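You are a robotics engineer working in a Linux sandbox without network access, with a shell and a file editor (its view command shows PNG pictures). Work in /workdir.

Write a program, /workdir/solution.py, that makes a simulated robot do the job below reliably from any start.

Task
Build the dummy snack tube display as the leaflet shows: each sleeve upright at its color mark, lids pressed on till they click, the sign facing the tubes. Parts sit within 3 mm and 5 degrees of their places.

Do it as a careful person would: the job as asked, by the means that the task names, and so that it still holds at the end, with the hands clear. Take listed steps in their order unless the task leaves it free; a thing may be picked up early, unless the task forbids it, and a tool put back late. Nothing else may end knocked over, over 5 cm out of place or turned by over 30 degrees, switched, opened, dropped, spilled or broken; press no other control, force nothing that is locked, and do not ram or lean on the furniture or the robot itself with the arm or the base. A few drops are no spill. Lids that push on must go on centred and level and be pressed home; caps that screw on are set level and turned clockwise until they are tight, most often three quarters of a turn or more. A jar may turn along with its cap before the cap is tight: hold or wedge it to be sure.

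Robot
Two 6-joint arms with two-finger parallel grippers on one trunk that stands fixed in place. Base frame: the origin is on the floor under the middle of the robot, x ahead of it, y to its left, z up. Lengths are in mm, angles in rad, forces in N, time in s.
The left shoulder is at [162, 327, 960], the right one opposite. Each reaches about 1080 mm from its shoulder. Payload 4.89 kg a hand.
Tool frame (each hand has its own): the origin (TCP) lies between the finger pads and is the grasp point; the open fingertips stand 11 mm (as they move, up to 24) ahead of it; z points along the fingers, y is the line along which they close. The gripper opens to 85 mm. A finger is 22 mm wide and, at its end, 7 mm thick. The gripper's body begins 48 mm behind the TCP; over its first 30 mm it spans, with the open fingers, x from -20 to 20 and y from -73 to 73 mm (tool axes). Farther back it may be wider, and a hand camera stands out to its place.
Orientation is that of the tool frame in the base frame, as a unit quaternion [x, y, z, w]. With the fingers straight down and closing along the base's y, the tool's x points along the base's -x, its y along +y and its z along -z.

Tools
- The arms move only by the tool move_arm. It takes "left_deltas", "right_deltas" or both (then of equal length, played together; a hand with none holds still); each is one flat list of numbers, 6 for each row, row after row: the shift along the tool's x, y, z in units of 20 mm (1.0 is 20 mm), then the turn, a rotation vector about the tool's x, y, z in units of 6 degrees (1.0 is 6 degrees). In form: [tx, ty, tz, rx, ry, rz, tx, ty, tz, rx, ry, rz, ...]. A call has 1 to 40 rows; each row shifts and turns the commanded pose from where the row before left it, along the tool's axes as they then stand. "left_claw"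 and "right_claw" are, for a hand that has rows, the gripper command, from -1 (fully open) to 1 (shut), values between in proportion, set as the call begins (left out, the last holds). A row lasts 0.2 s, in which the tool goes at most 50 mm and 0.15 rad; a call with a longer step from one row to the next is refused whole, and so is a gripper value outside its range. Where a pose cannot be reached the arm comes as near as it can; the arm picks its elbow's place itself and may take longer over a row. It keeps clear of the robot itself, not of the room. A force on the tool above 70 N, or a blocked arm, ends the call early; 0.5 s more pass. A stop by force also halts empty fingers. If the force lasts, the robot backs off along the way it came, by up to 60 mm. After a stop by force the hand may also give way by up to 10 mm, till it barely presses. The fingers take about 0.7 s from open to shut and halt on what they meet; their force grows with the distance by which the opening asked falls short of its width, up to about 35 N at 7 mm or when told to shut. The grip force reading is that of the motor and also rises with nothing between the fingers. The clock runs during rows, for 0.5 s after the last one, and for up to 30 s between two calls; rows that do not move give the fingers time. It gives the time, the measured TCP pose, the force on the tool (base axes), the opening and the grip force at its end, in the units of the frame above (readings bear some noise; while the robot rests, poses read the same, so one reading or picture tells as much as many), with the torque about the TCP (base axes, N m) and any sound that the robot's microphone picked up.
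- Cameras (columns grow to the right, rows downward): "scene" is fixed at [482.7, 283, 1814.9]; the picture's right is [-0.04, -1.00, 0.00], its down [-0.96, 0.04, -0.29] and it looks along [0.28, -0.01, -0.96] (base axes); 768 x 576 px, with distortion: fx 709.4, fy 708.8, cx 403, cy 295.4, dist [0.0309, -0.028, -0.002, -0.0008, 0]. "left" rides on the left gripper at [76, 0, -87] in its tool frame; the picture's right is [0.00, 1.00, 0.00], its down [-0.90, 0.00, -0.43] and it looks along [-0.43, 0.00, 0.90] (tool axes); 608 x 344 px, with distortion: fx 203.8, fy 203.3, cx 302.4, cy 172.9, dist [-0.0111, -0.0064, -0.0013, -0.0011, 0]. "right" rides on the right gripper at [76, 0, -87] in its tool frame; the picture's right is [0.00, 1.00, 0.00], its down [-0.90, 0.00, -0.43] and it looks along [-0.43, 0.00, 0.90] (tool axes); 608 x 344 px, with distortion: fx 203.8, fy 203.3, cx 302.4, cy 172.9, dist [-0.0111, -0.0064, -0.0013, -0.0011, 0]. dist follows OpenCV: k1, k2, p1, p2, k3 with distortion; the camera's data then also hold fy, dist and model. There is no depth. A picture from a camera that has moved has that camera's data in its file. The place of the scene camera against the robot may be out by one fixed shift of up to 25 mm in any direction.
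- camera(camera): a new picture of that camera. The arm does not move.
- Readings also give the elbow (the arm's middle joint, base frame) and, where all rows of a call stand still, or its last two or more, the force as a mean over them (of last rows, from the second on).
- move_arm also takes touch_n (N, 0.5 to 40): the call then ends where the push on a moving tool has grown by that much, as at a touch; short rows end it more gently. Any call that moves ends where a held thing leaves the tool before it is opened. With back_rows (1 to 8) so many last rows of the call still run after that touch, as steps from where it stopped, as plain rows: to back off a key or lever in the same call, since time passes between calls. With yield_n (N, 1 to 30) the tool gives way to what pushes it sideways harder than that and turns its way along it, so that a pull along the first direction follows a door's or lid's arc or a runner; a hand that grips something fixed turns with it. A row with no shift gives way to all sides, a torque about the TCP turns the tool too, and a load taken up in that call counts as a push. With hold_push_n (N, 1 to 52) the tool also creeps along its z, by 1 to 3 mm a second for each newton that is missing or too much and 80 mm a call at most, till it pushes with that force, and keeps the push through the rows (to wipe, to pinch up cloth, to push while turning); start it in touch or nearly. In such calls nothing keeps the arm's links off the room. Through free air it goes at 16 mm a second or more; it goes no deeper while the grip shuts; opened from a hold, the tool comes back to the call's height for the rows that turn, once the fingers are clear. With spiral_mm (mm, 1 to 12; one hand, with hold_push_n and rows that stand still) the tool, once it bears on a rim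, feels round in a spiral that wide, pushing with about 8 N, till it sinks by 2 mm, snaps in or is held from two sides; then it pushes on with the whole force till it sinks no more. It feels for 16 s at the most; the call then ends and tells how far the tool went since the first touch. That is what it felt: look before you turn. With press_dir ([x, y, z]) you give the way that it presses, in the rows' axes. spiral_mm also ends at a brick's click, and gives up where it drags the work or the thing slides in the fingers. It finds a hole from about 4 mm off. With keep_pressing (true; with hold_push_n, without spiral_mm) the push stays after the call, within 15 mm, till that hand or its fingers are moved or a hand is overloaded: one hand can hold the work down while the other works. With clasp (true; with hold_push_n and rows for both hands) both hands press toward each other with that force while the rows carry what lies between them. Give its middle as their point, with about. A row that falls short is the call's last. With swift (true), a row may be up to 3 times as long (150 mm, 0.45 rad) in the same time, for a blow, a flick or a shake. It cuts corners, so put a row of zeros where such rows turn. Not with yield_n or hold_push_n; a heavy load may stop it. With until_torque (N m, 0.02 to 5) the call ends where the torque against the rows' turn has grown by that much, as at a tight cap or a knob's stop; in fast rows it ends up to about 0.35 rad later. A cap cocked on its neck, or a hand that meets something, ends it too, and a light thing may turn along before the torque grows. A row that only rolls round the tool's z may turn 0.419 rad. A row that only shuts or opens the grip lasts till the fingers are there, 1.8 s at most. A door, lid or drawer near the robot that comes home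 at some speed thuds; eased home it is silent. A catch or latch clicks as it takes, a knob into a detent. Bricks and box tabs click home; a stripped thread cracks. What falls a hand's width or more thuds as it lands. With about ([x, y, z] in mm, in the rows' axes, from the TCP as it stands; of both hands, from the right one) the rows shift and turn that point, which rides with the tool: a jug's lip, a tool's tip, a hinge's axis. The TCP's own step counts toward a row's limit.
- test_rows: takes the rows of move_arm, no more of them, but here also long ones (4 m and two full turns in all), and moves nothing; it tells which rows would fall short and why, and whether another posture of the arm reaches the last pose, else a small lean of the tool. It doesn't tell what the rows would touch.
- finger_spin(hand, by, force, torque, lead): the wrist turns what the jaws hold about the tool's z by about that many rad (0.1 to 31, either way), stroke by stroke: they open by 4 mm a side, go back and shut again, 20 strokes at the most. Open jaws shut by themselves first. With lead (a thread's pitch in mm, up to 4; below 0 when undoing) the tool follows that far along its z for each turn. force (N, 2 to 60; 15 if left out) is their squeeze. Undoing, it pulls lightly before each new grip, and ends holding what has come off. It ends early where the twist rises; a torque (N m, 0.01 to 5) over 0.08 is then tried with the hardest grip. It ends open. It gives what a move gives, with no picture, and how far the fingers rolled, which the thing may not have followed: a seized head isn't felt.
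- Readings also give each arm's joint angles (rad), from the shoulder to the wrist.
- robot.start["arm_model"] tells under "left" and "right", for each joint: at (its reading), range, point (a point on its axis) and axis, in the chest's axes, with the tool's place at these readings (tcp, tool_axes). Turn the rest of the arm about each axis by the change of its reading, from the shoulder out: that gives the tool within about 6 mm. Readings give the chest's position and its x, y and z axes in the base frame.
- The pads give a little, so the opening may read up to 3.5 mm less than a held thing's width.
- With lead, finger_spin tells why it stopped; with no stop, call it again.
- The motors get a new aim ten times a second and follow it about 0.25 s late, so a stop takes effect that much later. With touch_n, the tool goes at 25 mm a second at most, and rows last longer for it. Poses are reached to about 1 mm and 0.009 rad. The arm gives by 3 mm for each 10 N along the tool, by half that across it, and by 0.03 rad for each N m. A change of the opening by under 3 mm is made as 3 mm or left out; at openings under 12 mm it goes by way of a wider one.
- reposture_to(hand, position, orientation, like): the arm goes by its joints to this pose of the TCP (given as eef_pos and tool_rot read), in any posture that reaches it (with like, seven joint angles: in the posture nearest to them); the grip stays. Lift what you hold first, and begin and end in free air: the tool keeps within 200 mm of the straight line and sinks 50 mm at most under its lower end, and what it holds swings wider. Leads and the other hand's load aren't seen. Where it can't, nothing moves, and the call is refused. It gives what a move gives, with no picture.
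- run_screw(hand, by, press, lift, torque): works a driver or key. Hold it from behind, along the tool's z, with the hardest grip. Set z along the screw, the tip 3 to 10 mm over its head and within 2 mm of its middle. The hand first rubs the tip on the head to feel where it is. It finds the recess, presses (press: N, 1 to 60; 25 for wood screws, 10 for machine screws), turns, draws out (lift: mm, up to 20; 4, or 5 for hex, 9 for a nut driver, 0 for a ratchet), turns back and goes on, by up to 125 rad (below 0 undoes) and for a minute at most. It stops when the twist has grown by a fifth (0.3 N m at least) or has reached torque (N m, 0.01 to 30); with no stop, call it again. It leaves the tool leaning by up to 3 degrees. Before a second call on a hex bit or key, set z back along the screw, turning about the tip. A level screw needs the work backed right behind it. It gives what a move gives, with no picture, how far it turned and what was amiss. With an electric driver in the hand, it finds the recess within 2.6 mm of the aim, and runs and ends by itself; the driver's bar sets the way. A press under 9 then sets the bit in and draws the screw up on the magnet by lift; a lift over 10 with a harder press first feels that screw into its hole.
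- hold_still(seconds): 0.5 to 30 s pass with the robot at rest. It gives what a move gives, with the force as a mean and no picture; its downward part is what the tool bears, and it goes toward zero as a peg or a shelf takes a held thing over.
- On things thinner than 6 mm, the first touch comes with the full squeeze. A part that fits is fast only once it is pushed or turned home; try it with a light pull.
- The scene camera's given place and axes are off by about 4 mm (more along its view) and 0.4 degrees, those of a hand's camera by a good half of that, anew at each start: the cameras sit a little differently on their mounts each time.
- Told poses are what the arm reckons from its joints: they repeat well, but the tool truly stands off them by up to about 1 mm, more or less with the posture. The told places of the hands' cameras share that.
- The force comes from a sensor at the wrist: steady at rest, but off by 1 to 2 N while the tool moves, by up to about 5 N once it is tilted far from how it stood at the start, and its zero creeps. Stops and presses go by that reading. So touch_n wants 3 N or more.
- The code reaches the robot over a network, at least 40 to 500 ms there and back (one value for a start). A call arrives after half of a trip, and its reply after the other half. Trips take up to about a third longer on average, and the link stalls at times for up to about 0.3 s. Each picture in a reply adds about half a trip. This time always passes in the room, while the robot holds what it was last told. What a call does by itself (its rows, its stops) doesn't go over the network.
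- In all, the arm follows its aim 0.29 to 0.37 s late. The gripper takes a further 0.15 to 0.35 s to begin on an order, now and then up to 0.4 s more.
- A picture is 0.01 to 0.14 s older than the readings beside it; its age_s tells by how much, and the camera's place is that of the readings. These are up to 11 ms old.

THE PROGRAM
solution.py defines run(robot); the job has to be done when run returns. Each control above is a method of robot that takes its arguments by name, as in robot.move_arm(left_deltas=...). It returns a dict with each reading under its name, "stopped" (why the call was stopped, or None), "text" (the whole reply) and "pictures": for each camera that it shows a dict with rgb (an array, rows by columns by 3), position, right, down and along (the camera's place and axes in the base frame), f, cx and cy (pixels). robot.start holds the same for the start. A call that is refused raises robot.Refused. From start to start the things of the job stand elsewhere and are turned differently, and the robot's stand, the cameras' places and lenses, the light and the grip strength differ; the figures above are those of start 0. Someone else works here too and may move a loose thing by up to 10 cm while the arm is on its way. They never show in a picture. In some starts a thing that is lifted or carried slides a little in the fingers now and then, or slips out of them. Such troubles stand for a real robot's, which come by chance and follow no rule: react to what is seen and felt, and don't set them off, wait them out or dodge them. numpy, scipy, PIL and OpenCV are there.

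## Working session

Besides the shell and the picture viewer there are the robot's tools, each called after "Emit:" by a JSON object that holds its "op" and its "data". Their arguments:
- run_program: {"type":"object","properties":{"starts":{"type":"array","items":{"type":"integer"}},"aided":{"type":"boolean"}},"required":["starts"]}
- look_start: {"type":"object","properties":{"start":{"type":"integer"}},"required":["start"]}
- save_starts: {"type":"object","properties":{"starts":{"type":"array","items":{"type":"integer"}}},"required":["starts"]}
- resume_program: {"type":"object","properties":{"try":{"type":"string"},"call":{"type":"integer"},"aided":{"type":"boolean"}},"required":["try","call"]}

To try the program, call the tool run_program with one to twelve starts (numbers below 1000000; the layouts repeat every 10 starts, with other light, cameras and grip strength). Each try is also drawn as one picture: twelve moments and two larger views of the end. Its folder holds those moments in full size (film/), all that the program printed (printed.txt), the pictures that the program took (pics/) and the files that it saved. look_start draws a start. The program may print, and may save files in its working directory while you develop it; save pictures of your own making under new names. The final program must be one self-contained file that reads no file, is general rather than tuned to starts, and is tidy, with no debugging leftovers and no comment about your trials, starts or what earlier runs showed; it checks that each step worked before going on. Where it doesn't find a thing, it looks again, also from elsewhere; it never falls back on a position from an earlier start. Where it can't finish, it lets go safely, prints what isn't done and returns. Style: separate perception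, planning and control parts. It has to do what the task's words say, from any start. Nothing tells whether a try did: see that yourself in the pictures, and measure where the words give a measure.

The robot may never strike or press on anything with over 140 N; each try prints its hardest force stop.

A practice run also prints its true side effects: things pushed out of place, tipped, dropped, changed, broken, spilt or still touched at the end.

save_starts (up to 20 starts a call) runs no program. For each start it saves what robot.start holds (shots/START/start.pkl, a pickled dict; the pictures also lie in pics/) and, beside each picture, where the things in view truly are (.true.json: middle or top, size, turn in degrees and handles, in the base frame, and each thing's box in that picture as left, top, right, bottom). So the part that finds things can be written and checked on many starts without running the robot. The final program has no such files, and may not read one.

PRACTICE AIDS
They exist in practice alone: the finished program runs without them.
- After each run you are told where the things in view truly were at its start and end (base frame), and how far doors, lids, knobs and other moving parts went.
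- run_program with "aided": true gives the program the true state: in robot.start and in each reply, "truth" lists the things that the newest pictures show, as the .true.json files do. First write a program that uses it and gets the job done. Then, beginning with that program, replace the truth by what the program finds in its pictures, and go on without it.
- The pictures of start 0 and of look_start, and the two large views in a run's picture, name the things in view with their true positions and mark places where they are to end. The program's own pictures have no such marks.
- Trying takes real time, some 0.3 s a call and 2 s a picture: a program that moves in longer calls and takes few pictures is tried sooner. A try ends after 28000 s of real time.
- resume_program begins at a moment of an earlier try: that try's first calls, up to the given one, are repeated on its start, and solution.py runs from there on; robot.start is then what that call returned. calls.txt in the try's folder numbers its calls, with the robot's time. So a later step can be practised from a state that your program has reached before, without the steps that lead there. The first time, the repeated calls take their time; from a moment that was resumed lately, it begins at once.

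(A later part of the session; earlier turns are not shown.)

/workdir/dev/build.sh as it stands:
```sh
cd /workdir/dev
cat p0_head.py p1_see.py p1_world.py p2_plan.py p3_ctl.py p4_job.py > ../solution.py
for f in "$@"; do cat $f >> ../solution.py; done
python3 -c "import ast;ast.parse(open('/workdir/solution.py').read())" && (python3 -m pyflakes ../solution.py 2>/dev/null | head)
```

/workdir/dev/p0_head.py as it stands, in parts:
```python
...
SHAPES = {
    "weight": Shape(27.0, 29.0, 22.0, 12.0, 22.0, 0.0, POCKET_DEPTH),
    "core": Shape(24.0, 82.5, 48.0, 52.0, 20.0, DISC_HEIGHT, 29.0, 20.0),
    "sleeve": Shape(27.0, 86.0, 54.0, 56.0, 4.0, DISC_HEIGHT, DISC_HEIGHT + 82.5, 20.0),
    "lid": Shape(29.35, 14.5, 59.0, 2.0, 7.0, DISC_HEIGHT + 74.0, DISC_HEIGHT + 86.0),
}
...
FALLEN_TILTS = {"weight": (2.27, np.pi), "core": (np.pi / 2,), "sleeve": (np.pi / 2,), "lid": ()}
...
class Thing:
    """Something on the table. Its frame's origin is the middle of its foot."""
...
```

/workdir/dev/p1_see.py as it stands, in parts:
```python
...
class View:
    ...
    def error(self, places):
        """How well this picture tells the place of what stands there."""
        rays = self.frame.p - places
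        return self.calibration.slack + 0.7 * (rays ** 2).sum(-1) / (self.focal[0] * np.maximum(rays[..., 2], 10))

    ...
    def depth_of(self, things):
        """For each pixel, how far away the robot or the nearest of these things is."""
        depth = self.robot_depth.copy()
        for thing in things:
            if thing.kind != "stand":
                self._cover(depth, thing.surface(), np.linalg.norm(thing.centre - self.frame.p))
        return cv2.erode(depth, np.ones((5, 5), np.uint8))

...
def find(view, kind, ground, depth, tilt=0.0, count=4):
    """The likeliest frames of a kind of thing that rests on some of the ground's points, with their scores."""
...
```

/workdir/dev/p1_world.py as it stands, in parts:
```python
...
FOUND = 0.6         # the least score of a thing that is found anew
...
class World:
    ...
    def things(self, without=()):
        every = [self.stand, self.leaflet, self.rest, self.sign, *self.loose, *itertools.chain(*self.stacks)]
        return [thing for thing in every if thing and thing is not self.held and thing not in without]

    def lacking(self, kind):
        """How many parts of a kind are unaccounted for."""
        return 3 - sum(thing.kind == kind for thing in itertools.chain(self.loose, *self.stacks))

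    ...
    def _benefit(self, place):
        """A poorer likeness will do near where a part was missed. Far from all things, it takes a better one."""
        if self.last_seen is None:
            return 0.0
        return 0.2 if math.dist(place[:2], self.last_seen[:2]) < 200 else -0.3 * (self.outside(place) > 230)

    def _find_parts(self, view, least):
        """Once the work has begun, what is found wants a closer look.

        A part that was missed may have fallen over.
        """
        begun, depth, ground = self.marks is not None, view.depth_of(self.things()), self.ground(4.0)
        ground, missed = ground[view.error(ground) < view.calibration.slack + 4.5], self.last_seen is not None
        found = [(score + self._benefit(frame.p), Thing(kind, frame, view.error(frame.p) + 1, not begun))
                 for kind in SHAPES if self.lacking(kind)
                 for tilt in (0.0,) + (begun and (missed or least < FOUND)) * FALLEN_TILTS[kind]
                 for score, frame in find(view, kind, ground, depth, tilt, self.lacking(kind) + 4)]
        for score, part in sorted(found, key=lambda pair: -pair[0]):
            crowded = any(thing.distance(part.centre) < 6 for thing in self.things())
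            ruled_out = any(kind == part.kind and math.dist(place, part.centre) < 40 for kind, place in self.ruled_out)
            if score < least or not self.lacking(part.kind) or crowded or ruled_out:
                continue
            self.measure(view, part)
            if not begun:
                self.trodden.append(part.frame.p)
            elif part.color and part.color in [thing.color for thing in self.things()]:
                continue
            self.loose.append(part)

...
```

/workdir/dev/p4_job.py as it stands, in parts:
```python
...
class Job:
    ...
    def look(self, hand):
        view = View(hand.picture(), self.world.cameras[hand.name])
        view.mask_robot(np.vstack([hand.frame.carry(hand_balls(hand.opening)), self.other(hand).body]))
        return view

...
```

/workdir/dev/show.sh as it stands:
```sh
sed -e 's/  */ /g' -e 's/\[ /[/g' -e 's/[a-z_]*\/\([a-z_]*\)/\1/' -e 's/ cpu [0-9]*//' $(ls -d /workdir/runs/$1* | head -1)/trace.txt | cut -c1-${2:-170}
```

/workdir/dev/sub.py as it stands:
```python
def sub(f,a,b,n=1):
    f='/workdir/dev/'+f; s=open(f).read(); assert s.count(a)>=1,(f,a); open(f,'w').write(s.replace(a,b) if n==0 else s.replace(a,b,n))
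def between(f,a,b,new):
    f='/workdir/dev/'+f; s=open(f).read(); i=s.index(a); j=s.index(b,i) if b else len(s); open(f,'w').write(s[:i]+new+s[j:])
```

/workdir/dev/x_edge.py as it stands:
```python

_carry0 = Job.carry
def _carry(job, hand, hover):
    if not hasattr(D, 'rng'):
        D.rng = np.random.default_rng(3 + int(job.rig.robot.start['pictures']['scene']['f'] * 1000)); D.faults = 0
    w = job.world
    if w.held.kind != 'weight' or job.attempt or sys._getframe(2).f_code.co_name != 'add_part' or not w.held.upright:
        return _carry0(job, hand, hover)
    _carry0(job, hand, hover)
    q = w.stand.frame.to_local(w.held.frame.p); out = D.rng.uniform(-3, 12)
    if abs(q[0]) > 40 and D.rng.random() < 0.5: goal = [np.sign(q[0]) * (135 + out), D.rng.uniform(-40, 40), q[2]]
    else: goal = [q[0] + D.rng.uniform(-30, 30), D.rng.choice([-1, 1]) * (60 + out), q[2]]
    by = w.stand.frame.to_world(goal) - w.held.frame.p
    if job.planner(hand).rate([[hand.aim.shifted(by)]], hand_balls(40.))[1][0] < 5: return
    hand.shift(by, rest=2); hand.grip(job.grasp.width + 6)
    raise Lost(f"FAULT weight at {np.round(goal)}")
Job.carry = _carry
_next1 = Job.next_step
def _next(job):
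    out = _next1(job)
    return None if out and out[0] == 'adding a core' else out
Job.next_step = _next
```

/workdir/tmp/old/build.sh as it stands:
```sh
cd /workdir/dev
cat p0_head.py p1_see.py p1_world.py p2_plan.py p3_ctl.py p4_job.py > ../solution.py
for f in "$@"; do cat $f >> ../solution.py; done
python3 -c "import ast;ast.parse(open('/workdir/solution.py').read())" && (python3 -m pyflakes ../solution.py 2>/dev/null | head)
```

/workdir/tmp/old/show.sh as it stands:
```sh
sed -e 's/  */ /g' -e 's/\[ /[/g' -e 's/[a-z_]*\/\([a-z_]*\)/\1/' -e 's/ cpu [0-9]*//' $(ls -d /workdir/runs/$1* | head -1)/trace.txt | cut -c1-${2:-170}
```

Emit:
{"op": "run_program", "data": {"starts": [290,291,292,293,294,295,296,297], "aided": true}}

```text
start 290: the program ran to its end; ended at 210 s after 77 calls; force stops 0; side effects: none; picture: runs/060_start290/film.png
truly, at the start (base frame, mm): display stand middle [809.0, 293.0, 751.0], turned -88.0 degrees; ballast weight middle [704.0, 99.0, 754.0], turned -179.0 degrees; wooden core middle [752.0, 489.0, 781.0], turned -59.0 degrees; green sleeve middle [754.0, 579.0, 783.0], turned 65.0 degrees; ballast weight middle [944.0, 350.0, 754.0], turned -56.0 degrees; wooden core middle [664.0, 391.0, 781.0], turned 46.0 degrees; pink sleeve middle [843.0, 582.0, 783.0], turned 11.0 degrees; ballast weight middle [680.0, 253.0, 754.0], turned 141.0 degrees; wooden core middle [870.0, 480.0, 781.0], turned 95.0 degrees; blue sleeve middle [668.0, 620.0, 783.0], turned -111.0 degrees; display sign middle [830.0, -108.0, 835.0], turned -162.0 degrees; tube lid middle [673.0, -7.0, 747.0], turned 149.0 degrees; tube lid middle [857.0, 92.0, 747.0], turned 74.0 degrees; tube lid middle [975.0, 64.0, 747.0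], turned 166.0 degrees; sign rest middle [829.0, -105.0, 750.0], turned -72.0 degrees
truly, at the end (base frame, mm): display stand middle [809.0, 293.0, 751.0], turned -88.0 degrees; ballast weight middle [798.0, 205.0, 772.0], turned -178.0 degrees; wooden core middle [752.0, 489.0, 781.0], turned -59.0 degrees; green sleeve middle [754.0, 579.0, 783.0], turned 65.0 degrees; ballast weight middle [792.0, 379.0, 772.0], turned -56.0 degrees; wooden core middle [664.0, 391.0, 781.0], turned 46.0 degrees; pink sleeve middle [843.0, 582.0, 783.0], turned 11.0 degrees; ballast weight middle [795.0, 293.0, 772.0], turned 141.0 degrees; wooden core middle [870.0, 480.0, 781.0], turned 95.0 degrees; blue sleeve middle [668.0, 620.0, 783.0], turned -111.0 degrees; display sign middle [830.0, -108.0, 835.0], turned -162.0 degrees; tube lid middle [673.0, -7.0, 747.0], turned 149.0 degrees; tube lid middle [857.0, 92.0, 747.0], turned 74.0 degrees; tube lid middle [975.0, 64.0, 747.0], turned 166.0 degrees
Not done: core 1, core 2, core 3, sleeve 1, sleeve 2, sleeve 3, lid 1, lid 2, lid 3, the press on lid 1, the press on lid 2, the press on lid 3, the sign.
t=210 cpu=58 pics=31

start 291: the program ran to its end; ended at 216 s after 86 calls; force stops 0; side effects: none; picture: runs/060_start291/film.png
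truly, at the start (base frame, mm): display stand middle [766.0, 323.0, 751.0], turned 139.0 degrees; ballast weight middle [652.0, 117.0, 754.0], turned -93.0 degrees; wooden core middle [744.0, 671.0, 781.0], turned 74.0 degrees; green sleeve middle [775.0, 570.0, 783.0], turned 13.0 degrees; ballast weight middle [967.0, 257.0, 754.0], turned 4.0 degrees; wooden core middle [856.0, 672.0, 781.0], turned 107.0 degrees; pink sleeve middle [954.0, 567.0, 783.0], turned 56.0 degrees; ballast weight middle [981.0, 132.0, 754.0], turned 146.0 degrees; wooden core middle [981.0, 396.0, 781.0], turned 44.0 degrees; blue sleeve middle [690.0, 515.0, 783.0], turned 151.0 degrees; display sign middle [877.0, -129.0, 835.0], turned -172.0 degrees; tube lid middle [745.0, -54.0, 747.0], turned 19.0 degrees; tube lid middle [800.0, 105.0, 747.0], turned -21.0 degrees; tube lid middle [882.0, 6.0, 747.0], turned -92.0 degrees
truly, at the end (base frame, mm): display stand middle [766.0, 323.0, 751.0], turned 139.0 degrees; ballast weight middle [841.0, 277.0, 772.0], turned -93.0 degrees; wooden core middle [744.0, 671.0, 781.0], turned 74.0 degrees; green sleeve middle [775.0, 570.0, 783.0], turned 13.0 degrees; ballast weight middle [775.0, 334.0, 772.0], turned 5.0 degrees; wooden core middle [856.0, 672.0, 781.0], turned 107.0 degrees; pink sleeve middle [954.0, 567.0, 783.0], turned 56.0 degrees; ballast weight middle [710.0, 391.0, 772.0], turned 146.0 degrees; wooden core middle [981.0, 396.0, 781.0], turned 44.0 degrees; blue sleeve middle [690.0, 515.0, 783.0], turned 151.0 degrees; display sign middle [877.0, -129.0, 835.0], turned -172.0 degrees; tube lid middle [745.0, -54.0, 747.0], turned 19.0 degrees; tube lid middle [800.0, 105.0, 747.0], turned -21.0 degrees; tube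 lid middle [882.0, 6.0, 747.0], turned -92.0 degrees
Not done: core 1, core 2, core 3, sleeve 1, sleeve 2, sleeve 3, lid 1, lid 2, lid 3, the press on lid 1, the press on lid 2, the press on lid 3, the sign.
t=216 cpu=50 pics=34

start 292: the program ran to its end; ended at 204 s after 77 calls; force stops 0; side effects: none; picture: runs/060_start292/film.png
truly, at the start (base frame, mm): display stand middle [820.0, 306.0, 751.0], turned -90.0 degrees; ballast weight middle [956.0, 229.0, 754.0], turned 6.0 degrees; wooden core middle [711.0, 684.0, 781.0], turned 75.0 degrees; green sleeve middle [788.0, 551.0, 783.0], turned -105.0 degrees; ballast weight middle [670.0, 169.0, 754.0], turned -35.0 degrees; wooden core middle [972.0, 438.0, 781.0], turned -61.0 degrees; pink sleeve middle [967.0, 556.0, 783.0], turned -126.0 degrees; ballast weight middle [924.0, 116.0, 754.0], turned 13.0 degrees; wooden core middle [710.0, 444.0, 781.0], turned 36.0 degrees; blue sleeve middle [678.0, 566.0, 783.0], turned 159.0 degrees; display sign middle [772.0, -129.0, 835.0], turned -150.0 degrees; tube lid middle [667.0, -6.0, 747.0], turned 3.0 degrees; tube lid middle [771.0, 86.0, 747.0], turned -99.0 degrees; tube lid middle [933.0, -35.0, 747.0], turned 97.0 degrees; sign rest middle [771.0, -127.0, 750.0], turned -60.0 degrees
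truly, at the end (base frame, mm): display stand middle [820.0, 306.0, 751.0], turned -90.0 degrees; ballast weight middle [807.0, 306.0, 772.0], turned 6.0 degrees; wooden core middle [711.0, 684.0, 781.0], turned 75.0 degrees; green sleeve middle [788.0, 551.0, 783.0], turned -105.0 degrees; ballast weight middle [807.0, 392.0, 772.0], turned -35.0 degrees; wooden core middle [972.0, 438.0, 781.0], turned -61.0 degrees; pink sleeve middle [967.0, 556.0, 783.0], turned -126.0 degrees; ballast weight middle [807.0, 219.0, 772.0], turned 13.0 degrees; wooden core middle [710.0, 444.0, 781.0], turned 36.0 degrees; blue sleeve middle [678.0, 566.0, 783.0], turned 159.0 degrees; display sign middle [772.0, -129.0, 835.0], turned -150.0 degrees; tube lid middle [667.0, -6.0, 747.0], turned 3.0 degrees; tube lid middle [771.0, 86.0, 747.0], turned -99.0 degrees; tube lid middle [933.0, -35.0, 747.0], turned 97.0 degrees
Not done: core 1, core 2, core 3, sleeve 1, sleeve 2, sleeve 3, lid 1, lid 2, lid 3, the press on lid 1, the press on lid 2, the press on lid 3, the sign.
t=204 cpu=42 pics=31

start 293: the program ran to its end; ended at 180 s after 77 calls; force stops 0; side effects: none; picture: runs/060_start293/film.png
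truly, at the start (base frame, mm): display stand middle [851.0, 446.0, 751.0], turned -91.0 degrees; ballast weight middle [656.0, 307.0, 754.0], turned 160.0 degrees; wooden core middle [972.0, 466.0, 781.0], turned 116.0 degrees; green sleeve middle [710.0, 441.0, 783.0], turned 141.0 degrees; ballast weight middle [756.0, 173.0, 754.0], turned -173.0 degrees; wooden core middle [973.0, 265.0, 781.0], turned -42.0 degrees; pink sleeve middle [856.0, 688.0, 783.0], turned -175.0 degrees; ballast weight middle [909.0, 168.0, 754.0], turned 94.0 degrees; wooden core middle [986.0, 665.0, 781.0], turned -162.0 degrees; blue sleeve middle [690.0, 585.0, 783.0], turned -99.0 degrees; display sign middle [796.0, -123.0, 835.0], turned -146.0 degrees; tube lid middle [700.0, 14.0, 747.0], turned -34.0 degrees; tube lid middle [823.0, 87.0, 747.0], turned -166.0 degrees; tube lid middle [998.0, 71.0, 747.0], turned 53.0 degrees
truly, at the end (base frame, mm): display stand middle [851.0, 446.0, 751.0], turned -91.0 degrees; ballast weight middle [837.0, 446.0, 772.0], turned 160.0 degrees; wooden core middle [972.0, 466.0, 781.0], turned 116.0 degrees; green sleeve middle [710.0, 441.0, 783.0], turned 141.0 degrees; ballast weight middle [838.0, 533.0, 772.0], turned -173.0 degrees; wooden core middle [973.0, 265.0, 781.0], turned -42.0 degrees; pink sleeve middle [856.0, 688.0, 783.0], turned -175.0 degrees; ballast weight middle [836.0, 359.0, 772.0], turned 94.0 degrees; wooden core middle [986.0, 665.0, 781.0], turned -162.0 degrees; blue sleeve middle [690.0, 585.0, 783.0], turned -99.0 degrees; display sign middle [796.0, -123.0, 835.0], turned -146.0 degrees; tube lid middle [700.0, 14.0, 747.0], turned -34.0 degrees; tube lid middle [823.0, 87.0, 747.0], turned -166.0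 degrees; tube lid middle [998.0, 71.0, 747.0], turned 53.0 degrees
Not done: core 1, core 2, core 3, sleeve 1, sleeve 2, sleeve 3, lid 1, lid 2, lid 3, the press on lid 1, the press on lid 2, the press on lid 3, the sign.
t=180 cpu=36 pics=31

start 294: the program ran to its end; ended at 213 s after 79 calls; force stops 0; side effects: none; picture: runs/060_start294/film.png
truly, at the start (base frame, mm): display stand middle [848.0, 307.0, 751.0], turned -68.0 degrees; ballast weight middle [649.0, 112.0, 754.0], turned -71.0 degrees; wooden core middle [666.0, 577.0, 781.0], turned 133.0 degrees; green sleeve middle [863.0, 606.0, 783.0], turned 169.0 degrees; ballast weight middle [671.0, 280.0, 754.0], turned 72.0 degrees; wooden core middle [687.0, 427.0, 781.0], turned -167.0 degrees; pink sleeve middle [969.0, 566.0, 783.0], turned 15.0 degrees; ballast weight middle [992.0, 1.0, 754.0], turned -50.0 degrees; wooden core middle [884.0, 501.0, 781.0], turned 166.0 degrees; blue sleeve middle [694.0, 665.0, 783.0], turned -46.0 degrees; display sign middle [916.0, -116.0, 835.0], turned -150.0 degrees; tube lid middle [768.0, 102.0, 747.0], turned -73.0 degrees; tube lid middle [707.0, -15.0, 747.0], turned 174.0 degrees; tube lid middle [892.0, 9.0, 747.0], turned 164.0 degrees
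truly, at the end (base frame, mm): display stand middle [848.0, 307.0, 751.0], turned -68.0 degrees; ballast weight middle [867.0, 222.0, 772.0], turned -70.0 degrees; wooden core middle [666.0, 577.0, 781.0], turned 133.0 degrees; green sleeve middle [863.0, 606.0, 783.0], turned 169.0 degrees; ballast weight middle [835.0, 301.0, 772.0], turned 72.0 degrees; wooden core middle [687.0, 427.0, 781.0], turned -167.0 degrees; pink sleeve middle [969.0, 566.0, 783.0], turned 15.0 degrees; ballast weight middle [802.0, 382.0, 772.0], turned -49.0 degrees; wooden core middle [884.0, 501.0, 781.0], turned 166.0 degrees; blue sleeve middle [694.0, 665.0, 783.0], turned -46.0 degrees; display sign middle [916.0, -116.0, 835.0], turned -150.0 degrees; tube lid middle [768.0, 102.0, 747.0], turned -73.0 degrees; tube lid middle [707.0, -15.0, 747.0], turned 174.0 degrees; tube lid middle [892.0, 9.0, 747.0], turned 164.0 degrees
Not done: core 1, core 2, core 3, sleeve 1, sleeve 2, sleeve 3, lid 1, lid 2, lid 3, the press on lid 1, the press on lid 2, the press on lid 3, the sign.
t=213 cpu=38 pics=32

start 295: the program ran to its end; ended at 191 s after 77 calls; force stops 0; side effects: none; picture: runs/060_start295/film.png
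truly, at the start (base frame, mm): display stand middle [824.0, 327.0, 751.0], turned 148.0 degrees; ballast weight middle [671.0, 128.0, 754.0], turned -96.0 degrees; wooden core middle [762.0, 520.0, 781.0], turned 113.0 degrees; green sleeve middle [760.0, 611.0, 783.0], turned 25.0 degrees; ballast weight middle [800.0, 138.0, 754.0], turned -56.0 degrees; wooden core middle [990.0, 556.0, 781.0], turned -38.0 degrees; pink sleeve middle [869.0, 545.0, 783.0], turned -87.0 degrees; ballast weight middle [968.0, 114.0, 754.0], turned -166.0 degrees; wooden core middle [829.0, 688.0, 781.0], turned 178.0 degrees; blue sleeve middle [687.0, 717.0, 783.0], turned -11.0 degrees; display sign middle [825.0, -119.0, 835.0], turned -164.0 degrees; tube lid middle [700.0, -27.0, 747.0], turned -20.0 degrees; tube lid middle [864.0, 47.0, 747.0], turned 97.0 degrees; tube lid middle [973.0, -12.0, 747.0], turned 40.0 degrees; mold panel middle [818.0, -443.0, 773.0], turned 0.0 degrees; mold panel middle [818.0, -407.0, 773.0], turned 0.0 degrees
truly, at the end (base frame, mm): display stand middle [824.0, 327.0, 751.0], turned 148.0 degrees; ballast weight middle [757.0, 385.0, 772.0], turned -96.0 degrees; wooden core middle [762.0, 520.0, 781.0], turned 113.0 degrees; green sleeve middle [760.0, 611.0, 783.0], turned 25.0 degrees; ballast weight middle [831.0, 339.0, 772.0], turned -56.0 degrees; wooden core middle [990.0, 556.0, 781.0], turned -38.0 degrees; pink sleeve middle [869.0, 545.0, 783.0], turned -87.0 degrees; ballast weight middle [905.0, 294.0, 772.0], turned -166.0 degrees; wooden core middle [829.0, 688.0, 781.0], turned 178.0 degrees; blue sleeve middle [687.0, 717.0, 783.0], turned -11.0 degrees; display sign middle [825.0, -119.0, 835.0], turned -164.0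 degrees; tube lid middle [700.0, -27.0, 747.0], turned -20.0 degrees; tube lid middle [864.0, 47.0, 747.0], turned 97.0 degrees; tube lid middle [973.0, -12.0, 747.0], turned 40.0 degrees
Not done: core 1, core 2, core 3, sleeve 1, sleeve 2, sleeve 3, lid 1, lid 2, lid 3, the press on lid 1, the press on lid 2, the press on lid 3, the sign.
t=191 cpu=35 pics=31

start 296: the program ran to its end; ended at 198 s after 85 calls; force stops 0; side effects: none; picture: runs/060_start296/film.png
truly, at the start (base frame, mm): display stand middle [811.0, 315.0, 751.0], turned -96.0 degrees; ballast weight middle [741.0, 103.0, 754.0], turned 85.0 degrees; wooden core middle [688.0, 439.0, 781.0], turned 8.0 degrees; green sleeve middle [883.0, 671.0, 783.0], turned 86.0 degrees; ballast weight middle [668.0, 287.0, 754.0], turned -87.0 degrees; wooden core middle [787.0, 562.0, 781.0], turned -103.0 degrees; pink sleeve middle [869.0, 553.0, 783.0], turned 1.0 degrees; ballast weight middle [951.0, 268.0, 754.0], turned -89.0 degrees; wooden core middle [970.0, 517.0, 781.0], turned -147.0 degrees; blue sleeve middle [687.0, 550.0, 783.0], turned -56.0 degrees; display sign middle [775.0, -130.0, 835.0], turned 157.0 degrees; tube lid middle [678.0, -18.0, 747.0], turned 162.0 degrees; tube lid middle [805.0, 21.0, 747.0], turned -95.0 degrees; tube lid middle [913.0, 104.0, 747.0], turned -164.0 degrees
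truly, at the end (base frame, mm): display stand middle [811.0, 315.0, 751.0], turned -96.0 degrees; ballast weight middle [807.0, 403.0, 772.0], turned 85.0 degrees; wooden core middle [688.0, 439.0, 781.0], turned 8.0 degrees; green sleeve middle [883.0, 671.0, 783.0], turned 86.0 degrees; ballast weight middle [797.0, 316.0, 772.0], turned -87.0 degrees; wooden core middle [787.0, 562.0, 781.0], turned -103.0 degrees; pink sleeve middle [869.0, 553.0, 783.0], turned 1.0 degrees; ballast weight middle [789.0, 230.0, 772.0], turned -89.0 degrees; wooden core middle [970.0, 517.0, 781.0], turned -147.0 degrees; blue sleeve middle [687.0, 550.0, 783.0], turned -56.0 degrees; display sign middle [775.0, -130.0, 835.0], turned 157.0 degrees; tube lid middle [678.0, -18.0, 747.0], turned 162.0 degrees; tube lid middle [805.0, 21.0, 747.0], turned -95.0 degrees; tube lid middle [913.0, 104.0, 747.0], turned -164.0 degrees
Not done: core 1, core 2, core 3, sleeve 1, sleeve 2, sleeve 3, lid 1, lid 2, lid 3, the press on lid 1, the press on lid 2, the press on lid 3, the sign.
t=198 cpu=42 pics=34

start 297: the program ran to its end; ended at 310 s after 108 calls; force stops 0; side effects: none; picture: runs/060_start297/film.png
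truly, at the start (base frame, mm): display stand middle [849.0, -453.0, 751.0], turned -98.0 degrees; ballast weight middle [751.0, -673.0, 754.0], turned 38.0 degrees; wooden core middle [608.0, -425.0, 781.0], turned 50.0 degrees; green sleeve middle [1053.0, -161.0, 783.0], turned 81.0 degrees; ballast weight middle [709.0, -306.0, 754.0], turned -92.0 degrees; wooden core middle [789.0, -208.0, 781.0], turned 12.0 degrees; pink sleeve middle [938.0, -234.0, 783.0], turned -98.0 degrees; wooden core middle [1079.0, -256.0, 781.0], turned 105.0 degrees; blue sleeve middle [890.0, -134.0, 783.0], turned -68.0 degrees; display sign middle [510.0, -690.0, 835.0], turned 137.0 degrees; tube lid middle [542.0, -522.0, 747.0], turned -70.0 degrees; tube lid middle [632.0, -603.0, 747.0], turned 138.0 degrees; tube lid middle [786.0, -767.0, 747.0], turned 162.0 degrees; sign rest middle [512.0, -687.0, 750.0], turned -133.0 degrees
truly, at the end (base frame, mm): display stand middle [849.0, -453.0, 751.0], turned -98.0 degrees; ballast weight middle [823.0, -537.0, 772.0], turned 38.0 degrees; wooden core middle [608.0, -425.0, 781.0], turned 50.0 degrees; green sleeve middle [1053.0, -161.0, 783.0], turned 81.0 degrees; ballast weight middle [836.0, -451.0, 772.0], turned -92.0 degrees; wooden core middle [789.0, -208.0, 781.0], turned 12.0 degrees; pink sleeve middle [938.0, -234.0, 783.0], turned -98.0 degrees; ballast weight middle [848.0, -365.0, 772.0], turned -134.0 degrees; wooden core middle [1079.0, -256.0, 781.0], turned 105.0 degrees; blue sleeve middle [890.0, -134.0, 783.0], turned -68.0 degrees; display sign middle [510.0, -690.0, 835.0], turned 137.0 degrees; tube lid middle [542.0, -522.0, 747.0], turned -70.0 degrees; tube lid middle [632.0, -603.0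, 747.0], turned 138.0 degrees; tube lid middle [786.0, -767.0, 747.0], turned 162.0 degrees; sign rest middle [512.0, -687.0, 750.0], turned -133.0 degrees; mold panel middle [316.0, -911.0, 773.0], turned -45.0 degrees
setting a weight upright: the grip on the weight failed
Not done: core 1, core 2, core 3, sleeve 1, sleeve 2, sleeve 3, lid 1, lid 2, lid 3, the press on lid 1, the press on lid 2, the press on lid 3, the sign.
t=310 cpu=88 pics=45
```

```bash
cd /workdir/dev; sh show.sh 060_start297 200 | grep -v '^ \. ' | sed -n 12,75p; sh show.sh 059_start287 170 | grep -v '^ \. ' | sed -n 18,60p
```

```text
 # 7 right look_at
 # 8 right look_at
 # 9 right look_at
 calibrate_hand True n8 z740.1 [-0.1 3.7 -0.5]
 register True [4.5 -2.8 3.7]
 survey LACKING 
 survey LACKING 
 survey LACKING 
 survey LACKING 
 survey st(849,-454) le(1076,-579,t30) re(513,-689) si(513,-689) li(542,-523) li(632,-604) li(788,-767) co(788,-207) slg(1051,-162) slb(889,-133) co(609,-427) we(752,-674) co(1078,-257) slp(938,-234) 
 read_marks ['green', 'pink', 'blue']
 # 10 left look_at
 # 11 left look_at
 # 12 left look_at
 calibrate_hand True n3 z740.1 [-0.1 0.8 -1.5]
--- step 1 call 29: setting a weight upright
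== right weight [847.1 -369.3 777.6] lean [30. 0.] to [724.3 -403.9 787.3] [31.4 0. ] cost 15
 # 13 right take
 # 14 right take
 measure weight [844.2 -367.7 777.6] True e0.6 err[135.2 -61.7 23.6] tilt 0
!! setting a weight upright: the grip on the weight failed
--- step 2 call 36: getting clear
--- step 3 call 38: checking the stand
 # 15 right look_at
 # 16 right look_at
 # 17 right look_at
 # 18 right find_stand
 locate_stand True n4 [849.3 -453.9 740.1] -98.17 err[0.3 -0.9 0.6] tilt 0 (12s)
--- step 4 call 45: examining a part
 # 19 right look_at
 # 20 right look_at
 # 21 right look_at
 locate False n3 weight [844.2 -367.7 777.6] tilt 0 err[135.2 -61.7 23.6] tilt 0 (19s)
--- step 5 call 51: finding all things
 # 22 scene views_of_table
 survey LACKING st(849,-454) le(1076,-579,t30) re(513,-689) si(513,-689) li(542,-523) li(633,-604) li(787,-767) co(788,-207) slg(1053,-159) slb(889,-133) co(608,-427) we(752,-673) co(1078,-257) slp(93
 # 23 right look_at
 survey st(849,-454) le(1076,-579,t30) re(513,-689) si(513,-689) li(542,-523) li(633,-604) li(787,-767) co(788,-207) slg(1053,-159) slb(889,-133) co(608,-427) we(752,-673) co(1078,-257) slp(938,-233) 
 # 24 right look_at
 # 25 right look_at
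 # 26 right look_at
 locate True n3 weight [475. -781.6 754.6] tilt 0 err[0. -0.6 0.6] tilt 0 (10s)
--- step 6 call 61: adding a weight
== right weight [708.4 -306.5 754.6] lean [0. 0.] to [835.4 -451.9 810.3] [0. 0.] cost 23
 # 27 right take
 # 28 right take
 measure weight [708.7 -306.3 754.6] True e0.6 err[-0.3 -0.3 0.6] tilt 0
 # 29 right take
 measure weight [708.8 -306.6 754.6] True e0.6 err[-0.2 -0.6 0.6] tilt 0
 # 30 right line_up
 measure_held True same err[0.6 -0.7 0.4] tilt 0
 measure_stand True [849.4 -453.6 740.2] -98.15 err[0.4 -0.6 0.7] tilt 0
 # 31 right line_up
 measure_held True same err[-0.2 -0.6 -0.4] tilt 0
 measure_stand True [849.4 -453.6 740.2] -98.15 err[0.4 -0.6 0.7] tilt 0
 # 32 right add_part
 measure_stand True [849.2 -454. 740. ] -98.17 err[0.2 -1. 0.5] tilt 0
 measure_placed True [-0.2 -13.7 18.2] err[-0.2 -0.8 0.7] tilt 0
--- step 7 call 76: adding a weight
== right weight [751.8 -673.4 754.6] lean [0. 0.] to [823. -538.1 810.2] [0. 0.] cost 23
 # 33 right take
 # 34 right take
 measure weight [751.1 -673.7 754.6] True e0.6 err[0.1 -0.7 0.6] tilt 0
 # 35 right take
 survey LACKING 
 survey LACKING 
 survey LACKING 
 survey LACKING 
 survey st(849,-452) le(1076,-577,t30) re(512,-688) si(512,-688) li(541,-522) li(632,-603) co(787,-206) li(787,-765) slb(889,-132) slg(1052,-158) slp(937,-232) co(1078,-2
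 read_marks ['green', 'pink', 'blue']
 # 10 left look_at
 # 11 left look_at
 # 12 left look_at
 calibrate_hand True n3 z741.1 [-0.8 -0.8 -1.5]
--- step 1 call 29: setting a weight upright
== right weight [835.2 -448.1 778.6] lean [50. 0.] to [698.8 -477.4 788.4] [54.9 0. ] cost 16
 # 13 right take
 measure weight [835.2 -448.1 778.6] False e0.8 err[126.2 -142.1 24.6] tilt 0
!! setting a weight upright: the weight is not where it was
--- step 2 call 33: getting clear
--- step 3 call 33: checking the stand
 # 14 right look_at
 # 15 right look_at
 # 16 right look_at
 # 17 right find_stand
 locate_stand True n4 [848.8 -452.4 741.1] -98.12 err[-0.2 0.6 1.6] tilt 0 (8s)
--- step 4 call 40: examining a part
 # 18 right look_at
 # 19 right look_at
 # 20 right look_at
 locate False n3 weight [835.2 -448.1 778.6] tilt 0 err[126.2 -142.1 24.6] tilt 0 (16s)
--- step 5 call 46: finding all things
 # 21 scene views_of_table
 survey LACKING st(849,-452) le(1076,-577,t30) re(512,-688) si(512,-688) li(542,-522) li(632,-602) co(787,-206) li(787,-765) slb(889,-132) slg(1052,-158) slp(937,-232) co
 # 22 right look_at
 survey st(849,-452) le(1076,-577,t30) re(512,-688) si(512,-688) li(542,-522) li(632,-602) co(788,-206) li(787,-766) slb(889,-132) slg(1052,-158) slp(937,-232) co(1078,-2
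 # 23 right look_at
 # 24 right look_at
 # 25 right look_at
 locate False n3 weight [919.4 -614. 758.9] tilt 130 err[168.4 59. 4.9] tilt 0 (14s)
 # 26 right look_at
 # 27 right look_at
 # 28 right look_at
 # 29 right look_at
 locate False n3 weight [849.7 -335.4 781.9] tilt 130 err[140.7 -29.4 27.9] tilt 0 (13s)
 # 30 right look_at
 # 31 right look_at
```

```bash
cd /workdir/dev; python3 - <<'E'
from sub import *
between('p1_world.py','    def _find_parts(self, view, least):','        for score, part in sorted(found','''    def _find_parts(self, view, least):
        """Once the work has begun, what is found wants a closer look.

        A part that was missed may have fallen over, or onto the stand.
        """
        begun, depth, ground = self.marks is not None, view.depth_of(self.things()), self.ground(4.0)
        fallen = begun and (self.last_seen is not None or least < FOUND)
        ground = ground[(view.error(ground) < view.calibration.slack + 4.5) & (fallen | (ground[:, 2] <= self.table_z))]
        found = [(score + self._benefit(frame.p), Thing(kind, frame, view.error(frame.p) + 1, not begun))
                 for kind in SHAPES if self.lacking(kind) for tilt in (0.0,) + fallen * FALLEN_TILTS[kind]
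                 for score, frame in find(view, kind, ground, depth, tilt, self.lacking(kind) + 4)]
''')
sub('x_edge.py',"sys._getframe(2).f_code.co_name != 'add_part'","sys._getframe(3).f_code.co_name != 'add_part'")
E
sh build.sh dbg.py x_edge.py; grep -n "def ground_under" -A4 p1_world.py
```

```text
155:    def ground_under(self, points, inset=0.0):
156-        """The points of the table, or of the stand's top, under these."""
157-        below = points * [1, 1, 0] + self.table_z * UP
158-        return below + np.multiply.outer(self.stand.distance(below + STAND_HEIGHT / 2 * UP) < -inset, STAND_HEIGHT * UP)
159-
```

Emit:
{"op": "run_program", "data": {"starts": [297,283], "aided": true}}

```text
start 297: the program ran to its end; ended at 750 s after 238 calls; force stops 0; side effects: none; picture: runs/061_start297/film.png
truly, at the start (base frame, mm): display stand middle [849.0, -453.0, 751.0], turned -98.0 degrees; ballast weight middle [751.0, -673.0, 754.0], turned 38.0 degrees; wooden core middle [608.0, -425.0, 781.0], turned 50.0 degrees; green sleeve middle [1053.0, -161.0, 783.0], turned 81.0 degrees; ballast weight middle [709.0, -306.0, 754.0], turned -92.0 degrees; wooden core middle [789.0, -208.0, 781.0], turned 12.0 degrees; pink sleeve middle [938.0, -234.0, 783.0], turned -98.0 degrees; wooden core middle [1079.0, -256.0, 781.0], turned 105.0 degrees; blue sleeve middle [890.0, -134.0, 783.0], turned -68.0 degrees; display sign middle [510.0, -690.0, 835.0], turned 137.0 degrees; tube lid middle [542.0, -522.0, 747.0], turned -70.0 degrees; tube lid middle [632.0, -603.0, 747.0], turned 138.0 degrees; tube lid middle [786.0, -767.0, 747.0], turned 162.0 degrees; sign rest middle [512.0, -687.0, 750.0], turned -133.0 degrees
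truly, at the end (base frame, mm): display stand middle [849.0, -453.0, 751.0], turned -98.0 degrees; ballast weight middle [823.0, -538.0, 772.0], turned 35.0 degrees; wooden core middle [608.0, -425.0, 781.0], turned 50.0 degrees; green sleeve middle [1053.0, -161.0, 783.0], turned 81.0 degrees; ballast weight middle [835.0, -451.0, 772.0], turned -100.0 degrees; wooden core middle [789.0, -208.0, 781.0], turned 12.0 degrees; pink sleeve middle [938.0, -234.0, 783.0], turned -98.0 degrees; ballast weight middle [848.0, -366.0, 772.0], turned -119.0 degrees; wooden core middle [1079.0, -256.0, 781.0], turned 105.0 degrees; blue sleeve middle [890.0, -134.0, 783.0], turned -68.0 degrees; display sign middle [510.0, -690.0, 835.0], turned 137.0 degrees; tube lid middle [542.0, -522.0, 747.0], turned -70.0 degrees; tube lid middle [632.0, -603.0, 747.0], turned 138.0 degrees; tube lid middle [786.0, -767.0, 747.0], turned 162.0 degrees; sign rest middle [512.0, -687.0, 750.0], turned -133.0 degrees; mold panel middle [316.0, -911.0, 773.0], turned -45.0 degrees
adding a weight: FAULT weight at [-22.  70.  34.]
adding a weight: FAULT weight at [136.  34.  33.]
adding a weight: FAULT weight at [-140.    2.   35.]
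Not done: core 1, core 2, core 3, sleeve 1, sleeve 2, sleeve 3, lid 1, lid 2, lid 3, the press on lid 1, the press on lid 2, the press on lid 3, the sign.
t=750 cpu=302 pics=96

start 283: the program ran to its end; ended at 1452 s after 337 calls; force stops 0; side effects: none; picture: runs/061_start283/film.png
truly, at the start (base frame, mm): display stand middle [851.0, 446.0, 751.0], turned -91.0 degrees; ballast weight middle [656.0, 307.0, 754.0], turned 160.0 degrees; wooden core middle [972.0, 466.0, 781.0], turned 116.0 degrees; green sleeve middle [710.0, 441.0, 783.0], turned 141.0 degrees; ballast weight middle [756.0, 173.0, 754.0], turned -173.0 degrees; wooden core middle [973.0, 265.0, 781.0], turned -42.0 degrees; pink sleeve middle [856.0, 688.0, 783.0], turned -175.0 degrees; ballast weight middle [909.0, 168.0, 754.0], turned 94.0 degrees; wooden core middle [986.0, 665.0, 781.0], turned -162.0 degrees; blue sleeve middle [690.0, 585.0, 783.0], turned -99.0 degrees; display sign middle [796.0, -123.0, 835.0], turned -146.0 degrees; tube lid middle [700.0, 14.0, 747.0], turned -34.0 degrees; tube lid middle [823.0, 87.0, 747.0], turned -166.0 degrees; tube lid middle [998.0, 71.0, 747.0], turned 53.0 degrees; sign rest middle [795.0, -120.0, 750.0], turned -56.0 degrees
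truly, at the end (base frame, mm): display stand middle [851.0, 446.0, 751.0], turned -91.0 degrees; ballast weight middle [837.0, 446.0, 772.0], turned 146.0 degrees; wooden core middle [972.0, 466.0, 781.0], turned 116.0 degrees; green sleeve middle [710.0, 441.0, 783.0], turned 141.0 degrees; ballast weight middle [836.0, 359.0, 772.0], turned -163.0 degrees; wooden core middle [973.0, 265.0, 781.0], turned -42.0 degrees; pink sleeve middle [856.0, 688.0, 783.0], turned -175.0 degrees; ballast weight middle [838.0, 533.0, 772.0], turned 91.0 degrees; wooden core middle [986.0, 665.0, 781.0], turned -162.0 degrees; blue sleeve middle [690.0, 585.0, 783.0], turned -99.0 degrees; display sign middle [796.0, -123.0, 835.0], turned -146.0 degrees; tube lid middle [700.0, 14.0, 747.0], turned -34.0 degrees; tube lid middle [823.0, 87.0, 747.0], turned -166.0 degrees; tube lid middle [998.0, 71.0, 747.0], turned 53.0 degrees
adding a weight: FAULT weight at [13. 64. 33.]
adding a weight: FAULT weight at [138.  -6.  34.]
setting a weight upright: the weight is not where it was
setting a weight upright: the weight is not where it was
adding a weight: FAULT weight at [-134.  -38.   33.]
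Not done: core 1, core 2, core 3, sleeve 1, sleeve 2, sleeve 3, lid 1, lid 2, lid 3, the press on lid 1, the press on lid 2, the press on lid 3, the sign.
t=1452 cpu=806 pics=145
```

```bash
cd /workdir/dev; for r in 061_start297 061_start283; do echo == $r; sh show.sh $r 150 | grep ' locate \|^!!\|^--- .*finding\|TILTED' | uniq | awk '/TILTED/{if($0==last)next; last=$0}1'; done
```

```text
== 061_start297
--- step 0 call 0: finding the stand
--- step 1 call 29: finding all things
 locate True n3 weight [475.1 -781.8 754.6] tilt 0 err[0.1 -0.8 0.6] tilt 0 (11s)
!! adding a weight: FAULT weight at [-22. 70. 34.]
 TILTED ballast weight [928. -444. 768.] 40
 locate True n3 weight [927.9 -444.5 767.8] tilt 42 err[-0.1 -0.5 -0.2] tilt 40 (18s)
 TILTED ballast weight [928. -443. 768.] 40
 locate True n3 weight [700.1 -329.6 754.6] tilt 0 err[0.1 -0.6 0.6] tilt 0 (10s)
!! adding a weight: FAULT weight at [136. 34. 33.]
 TILTED ballast weight [860. -608. 768.] 42
 locate True n3 weight [860.5 -608.3 768.4] tilt 41 err[0.5 -0.3 0.4] tilt 42 (17s)
 TILTED ballast weight [861. -608. 768.] 42
 locate True n3 weight [774. -654.1 754.6] tilt 0 err[0. -1.1 0.6] tilt 0 (18s)
!! adding a weight: FAULT weight at [-140. 2. 35.]
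 TILTED ballast weight [876. -306. 768.] 45
 locate False n3 weight [872.2 -316.7 789.5] tilt 0 err[-3.8 -10.7 21.5] tilt 45 (17s)
--- step 20 call 185: finding all things
 locate True n3 weight [848.2 -366. 772.6] tilt 0 err[-27.8 -60. 4.6] tilt 45 (17s)
 locate True n3 weight [876.1 -306.5 768.7] tilt 45 err[0.1 -0.5 0.7] tilt 45 (17s)
 locate True n3 weight [699.1 -328.1 754.6] tilt 0 err[0.1 -0.1 0.6] tilt 0 (14s)
!! Not done: core 1, core 2, core 3, sleeve 1, sleeve 2, sleeve 3, lid 1, lid 2, lid 3, the press on lid 1, the press on lid 2, the press on lid 3, th
== 061_start283
--- step 0 call 0: finding the stand
!! adding a weight: FAULT weight at [13. 64. 33.]
 TILTED ballast weight [929. 431. 767.] 38
 locate True n3 weight [928.3 429.4 768.5] tilt 38 err[-0.7 -1.6 1.5] tilt 38 (20s)
 locate True n3 weight [675.3 295.7 755.4] tilt 0 err[0.3 -1.3 1.4] tilt 0 (16s)
!! adding a weight: FAULT weight at [138. -6. 34.]
 TILTED ballast weight [845. 294. 768.] 41
 locate False n3 weight [842.4 305.7 789.9] tilt 0 err[-2.6 11.7 21.9] tilt 41 (19s)
--- step 12 call 114: finding all things
 locate False n3 weight [833.8 529. 781.7] tilt 130 err[-3.2 83. 9.7] tilt 0 (19s)
 locate False n3 weight [832.5 358.7 781.7] tilt 130 err[-12.5 64.7 13.7] tilt 41 (20s)
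 locate False n3 weight [834.6 423.2 778.4] tilt 180 err[-2.4 -22.8 6.4] tilt 0 (19s)
 locate True n3 weight [696.9 15.2 766.3] tilt 11 err[-212.1 -152.8 12.3] tilt 0 (17s)
!! setting a weight upright: the weight is not where it was
 locate False n3 weight [696.9 15.2 766.3] tilt 11 err[-212.1 -152.8 12.3] tilt 0 (11s)
--- step 16 call 154: finding all things
 locate True n3 weight [910.9 441.1 773.2] tilt 57 err[73.9 -4.9 1.2] tilt 0 (19s)
!! setting a weight upright: the weight is not where it was
 locate False n3 weight [910.9 441.1 773.2] tilt 57 err[73.9 -4.9 1.2] tilt 0 (17s)
--- step 21 call 179: finding all things
 locate False n3 weight [833.8 529.2 781.7] tilt 130 err[-3.2 83.2 9.7] tilt 0 (18s)
 locate False n3 weight [1059. 396.8 758.7] tilt 130 err[222. -49.2 -13.3] tilt 0 (13s)
 locate False n3 weight [875.4 547.3 781.7] tilt 130 err[38.4 101.3 9.7] tilt 0 (19s)
 locate False n3 weight [833.9 324.1 781.7] tilt 130 err[-11.1 30.1 13.7] tilt 41 (17s)
 locate False n3 weight [841.6 284.3 755.4] tilt 180 err[-3.4 -9.7 -12.6] tilt 41 (19s)
 locate False n3 weight [1032.2 457.6 758.7] tilt 130 err[195.2 11.6 -13.3] tilt 0 (13s)
 locate True n3 weight [844.6 292.8 768.9] tilt 42 err[-0.4 -1.2 0.9] tilt 41 (22s)
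 locate True n3 weight [701.5 219.6 755.4] tilt 0 err[-0.5 -1.4 1.4] tilt 0 (16s)
!! adding a weight: FAULT weight at [-134. -38. 33.]
 locate True n3 weight [815.2 577.7 778.4] tilt 0 err[0.2 -1.3 1.4] tilt 0 (19s)
 locate True n3 weight [675.3 269.9 755.4] tilt 0 err[-0.7 -1.1 1.4] tilt 0 (16s)
!! Not done: core 1, core 2, core 3, sleeve 1, sleeve 2, sleeve 3, lid 1, lid 2, lid 3, the press on lid 1, the press on lid 2, the press on lid 3, th
```

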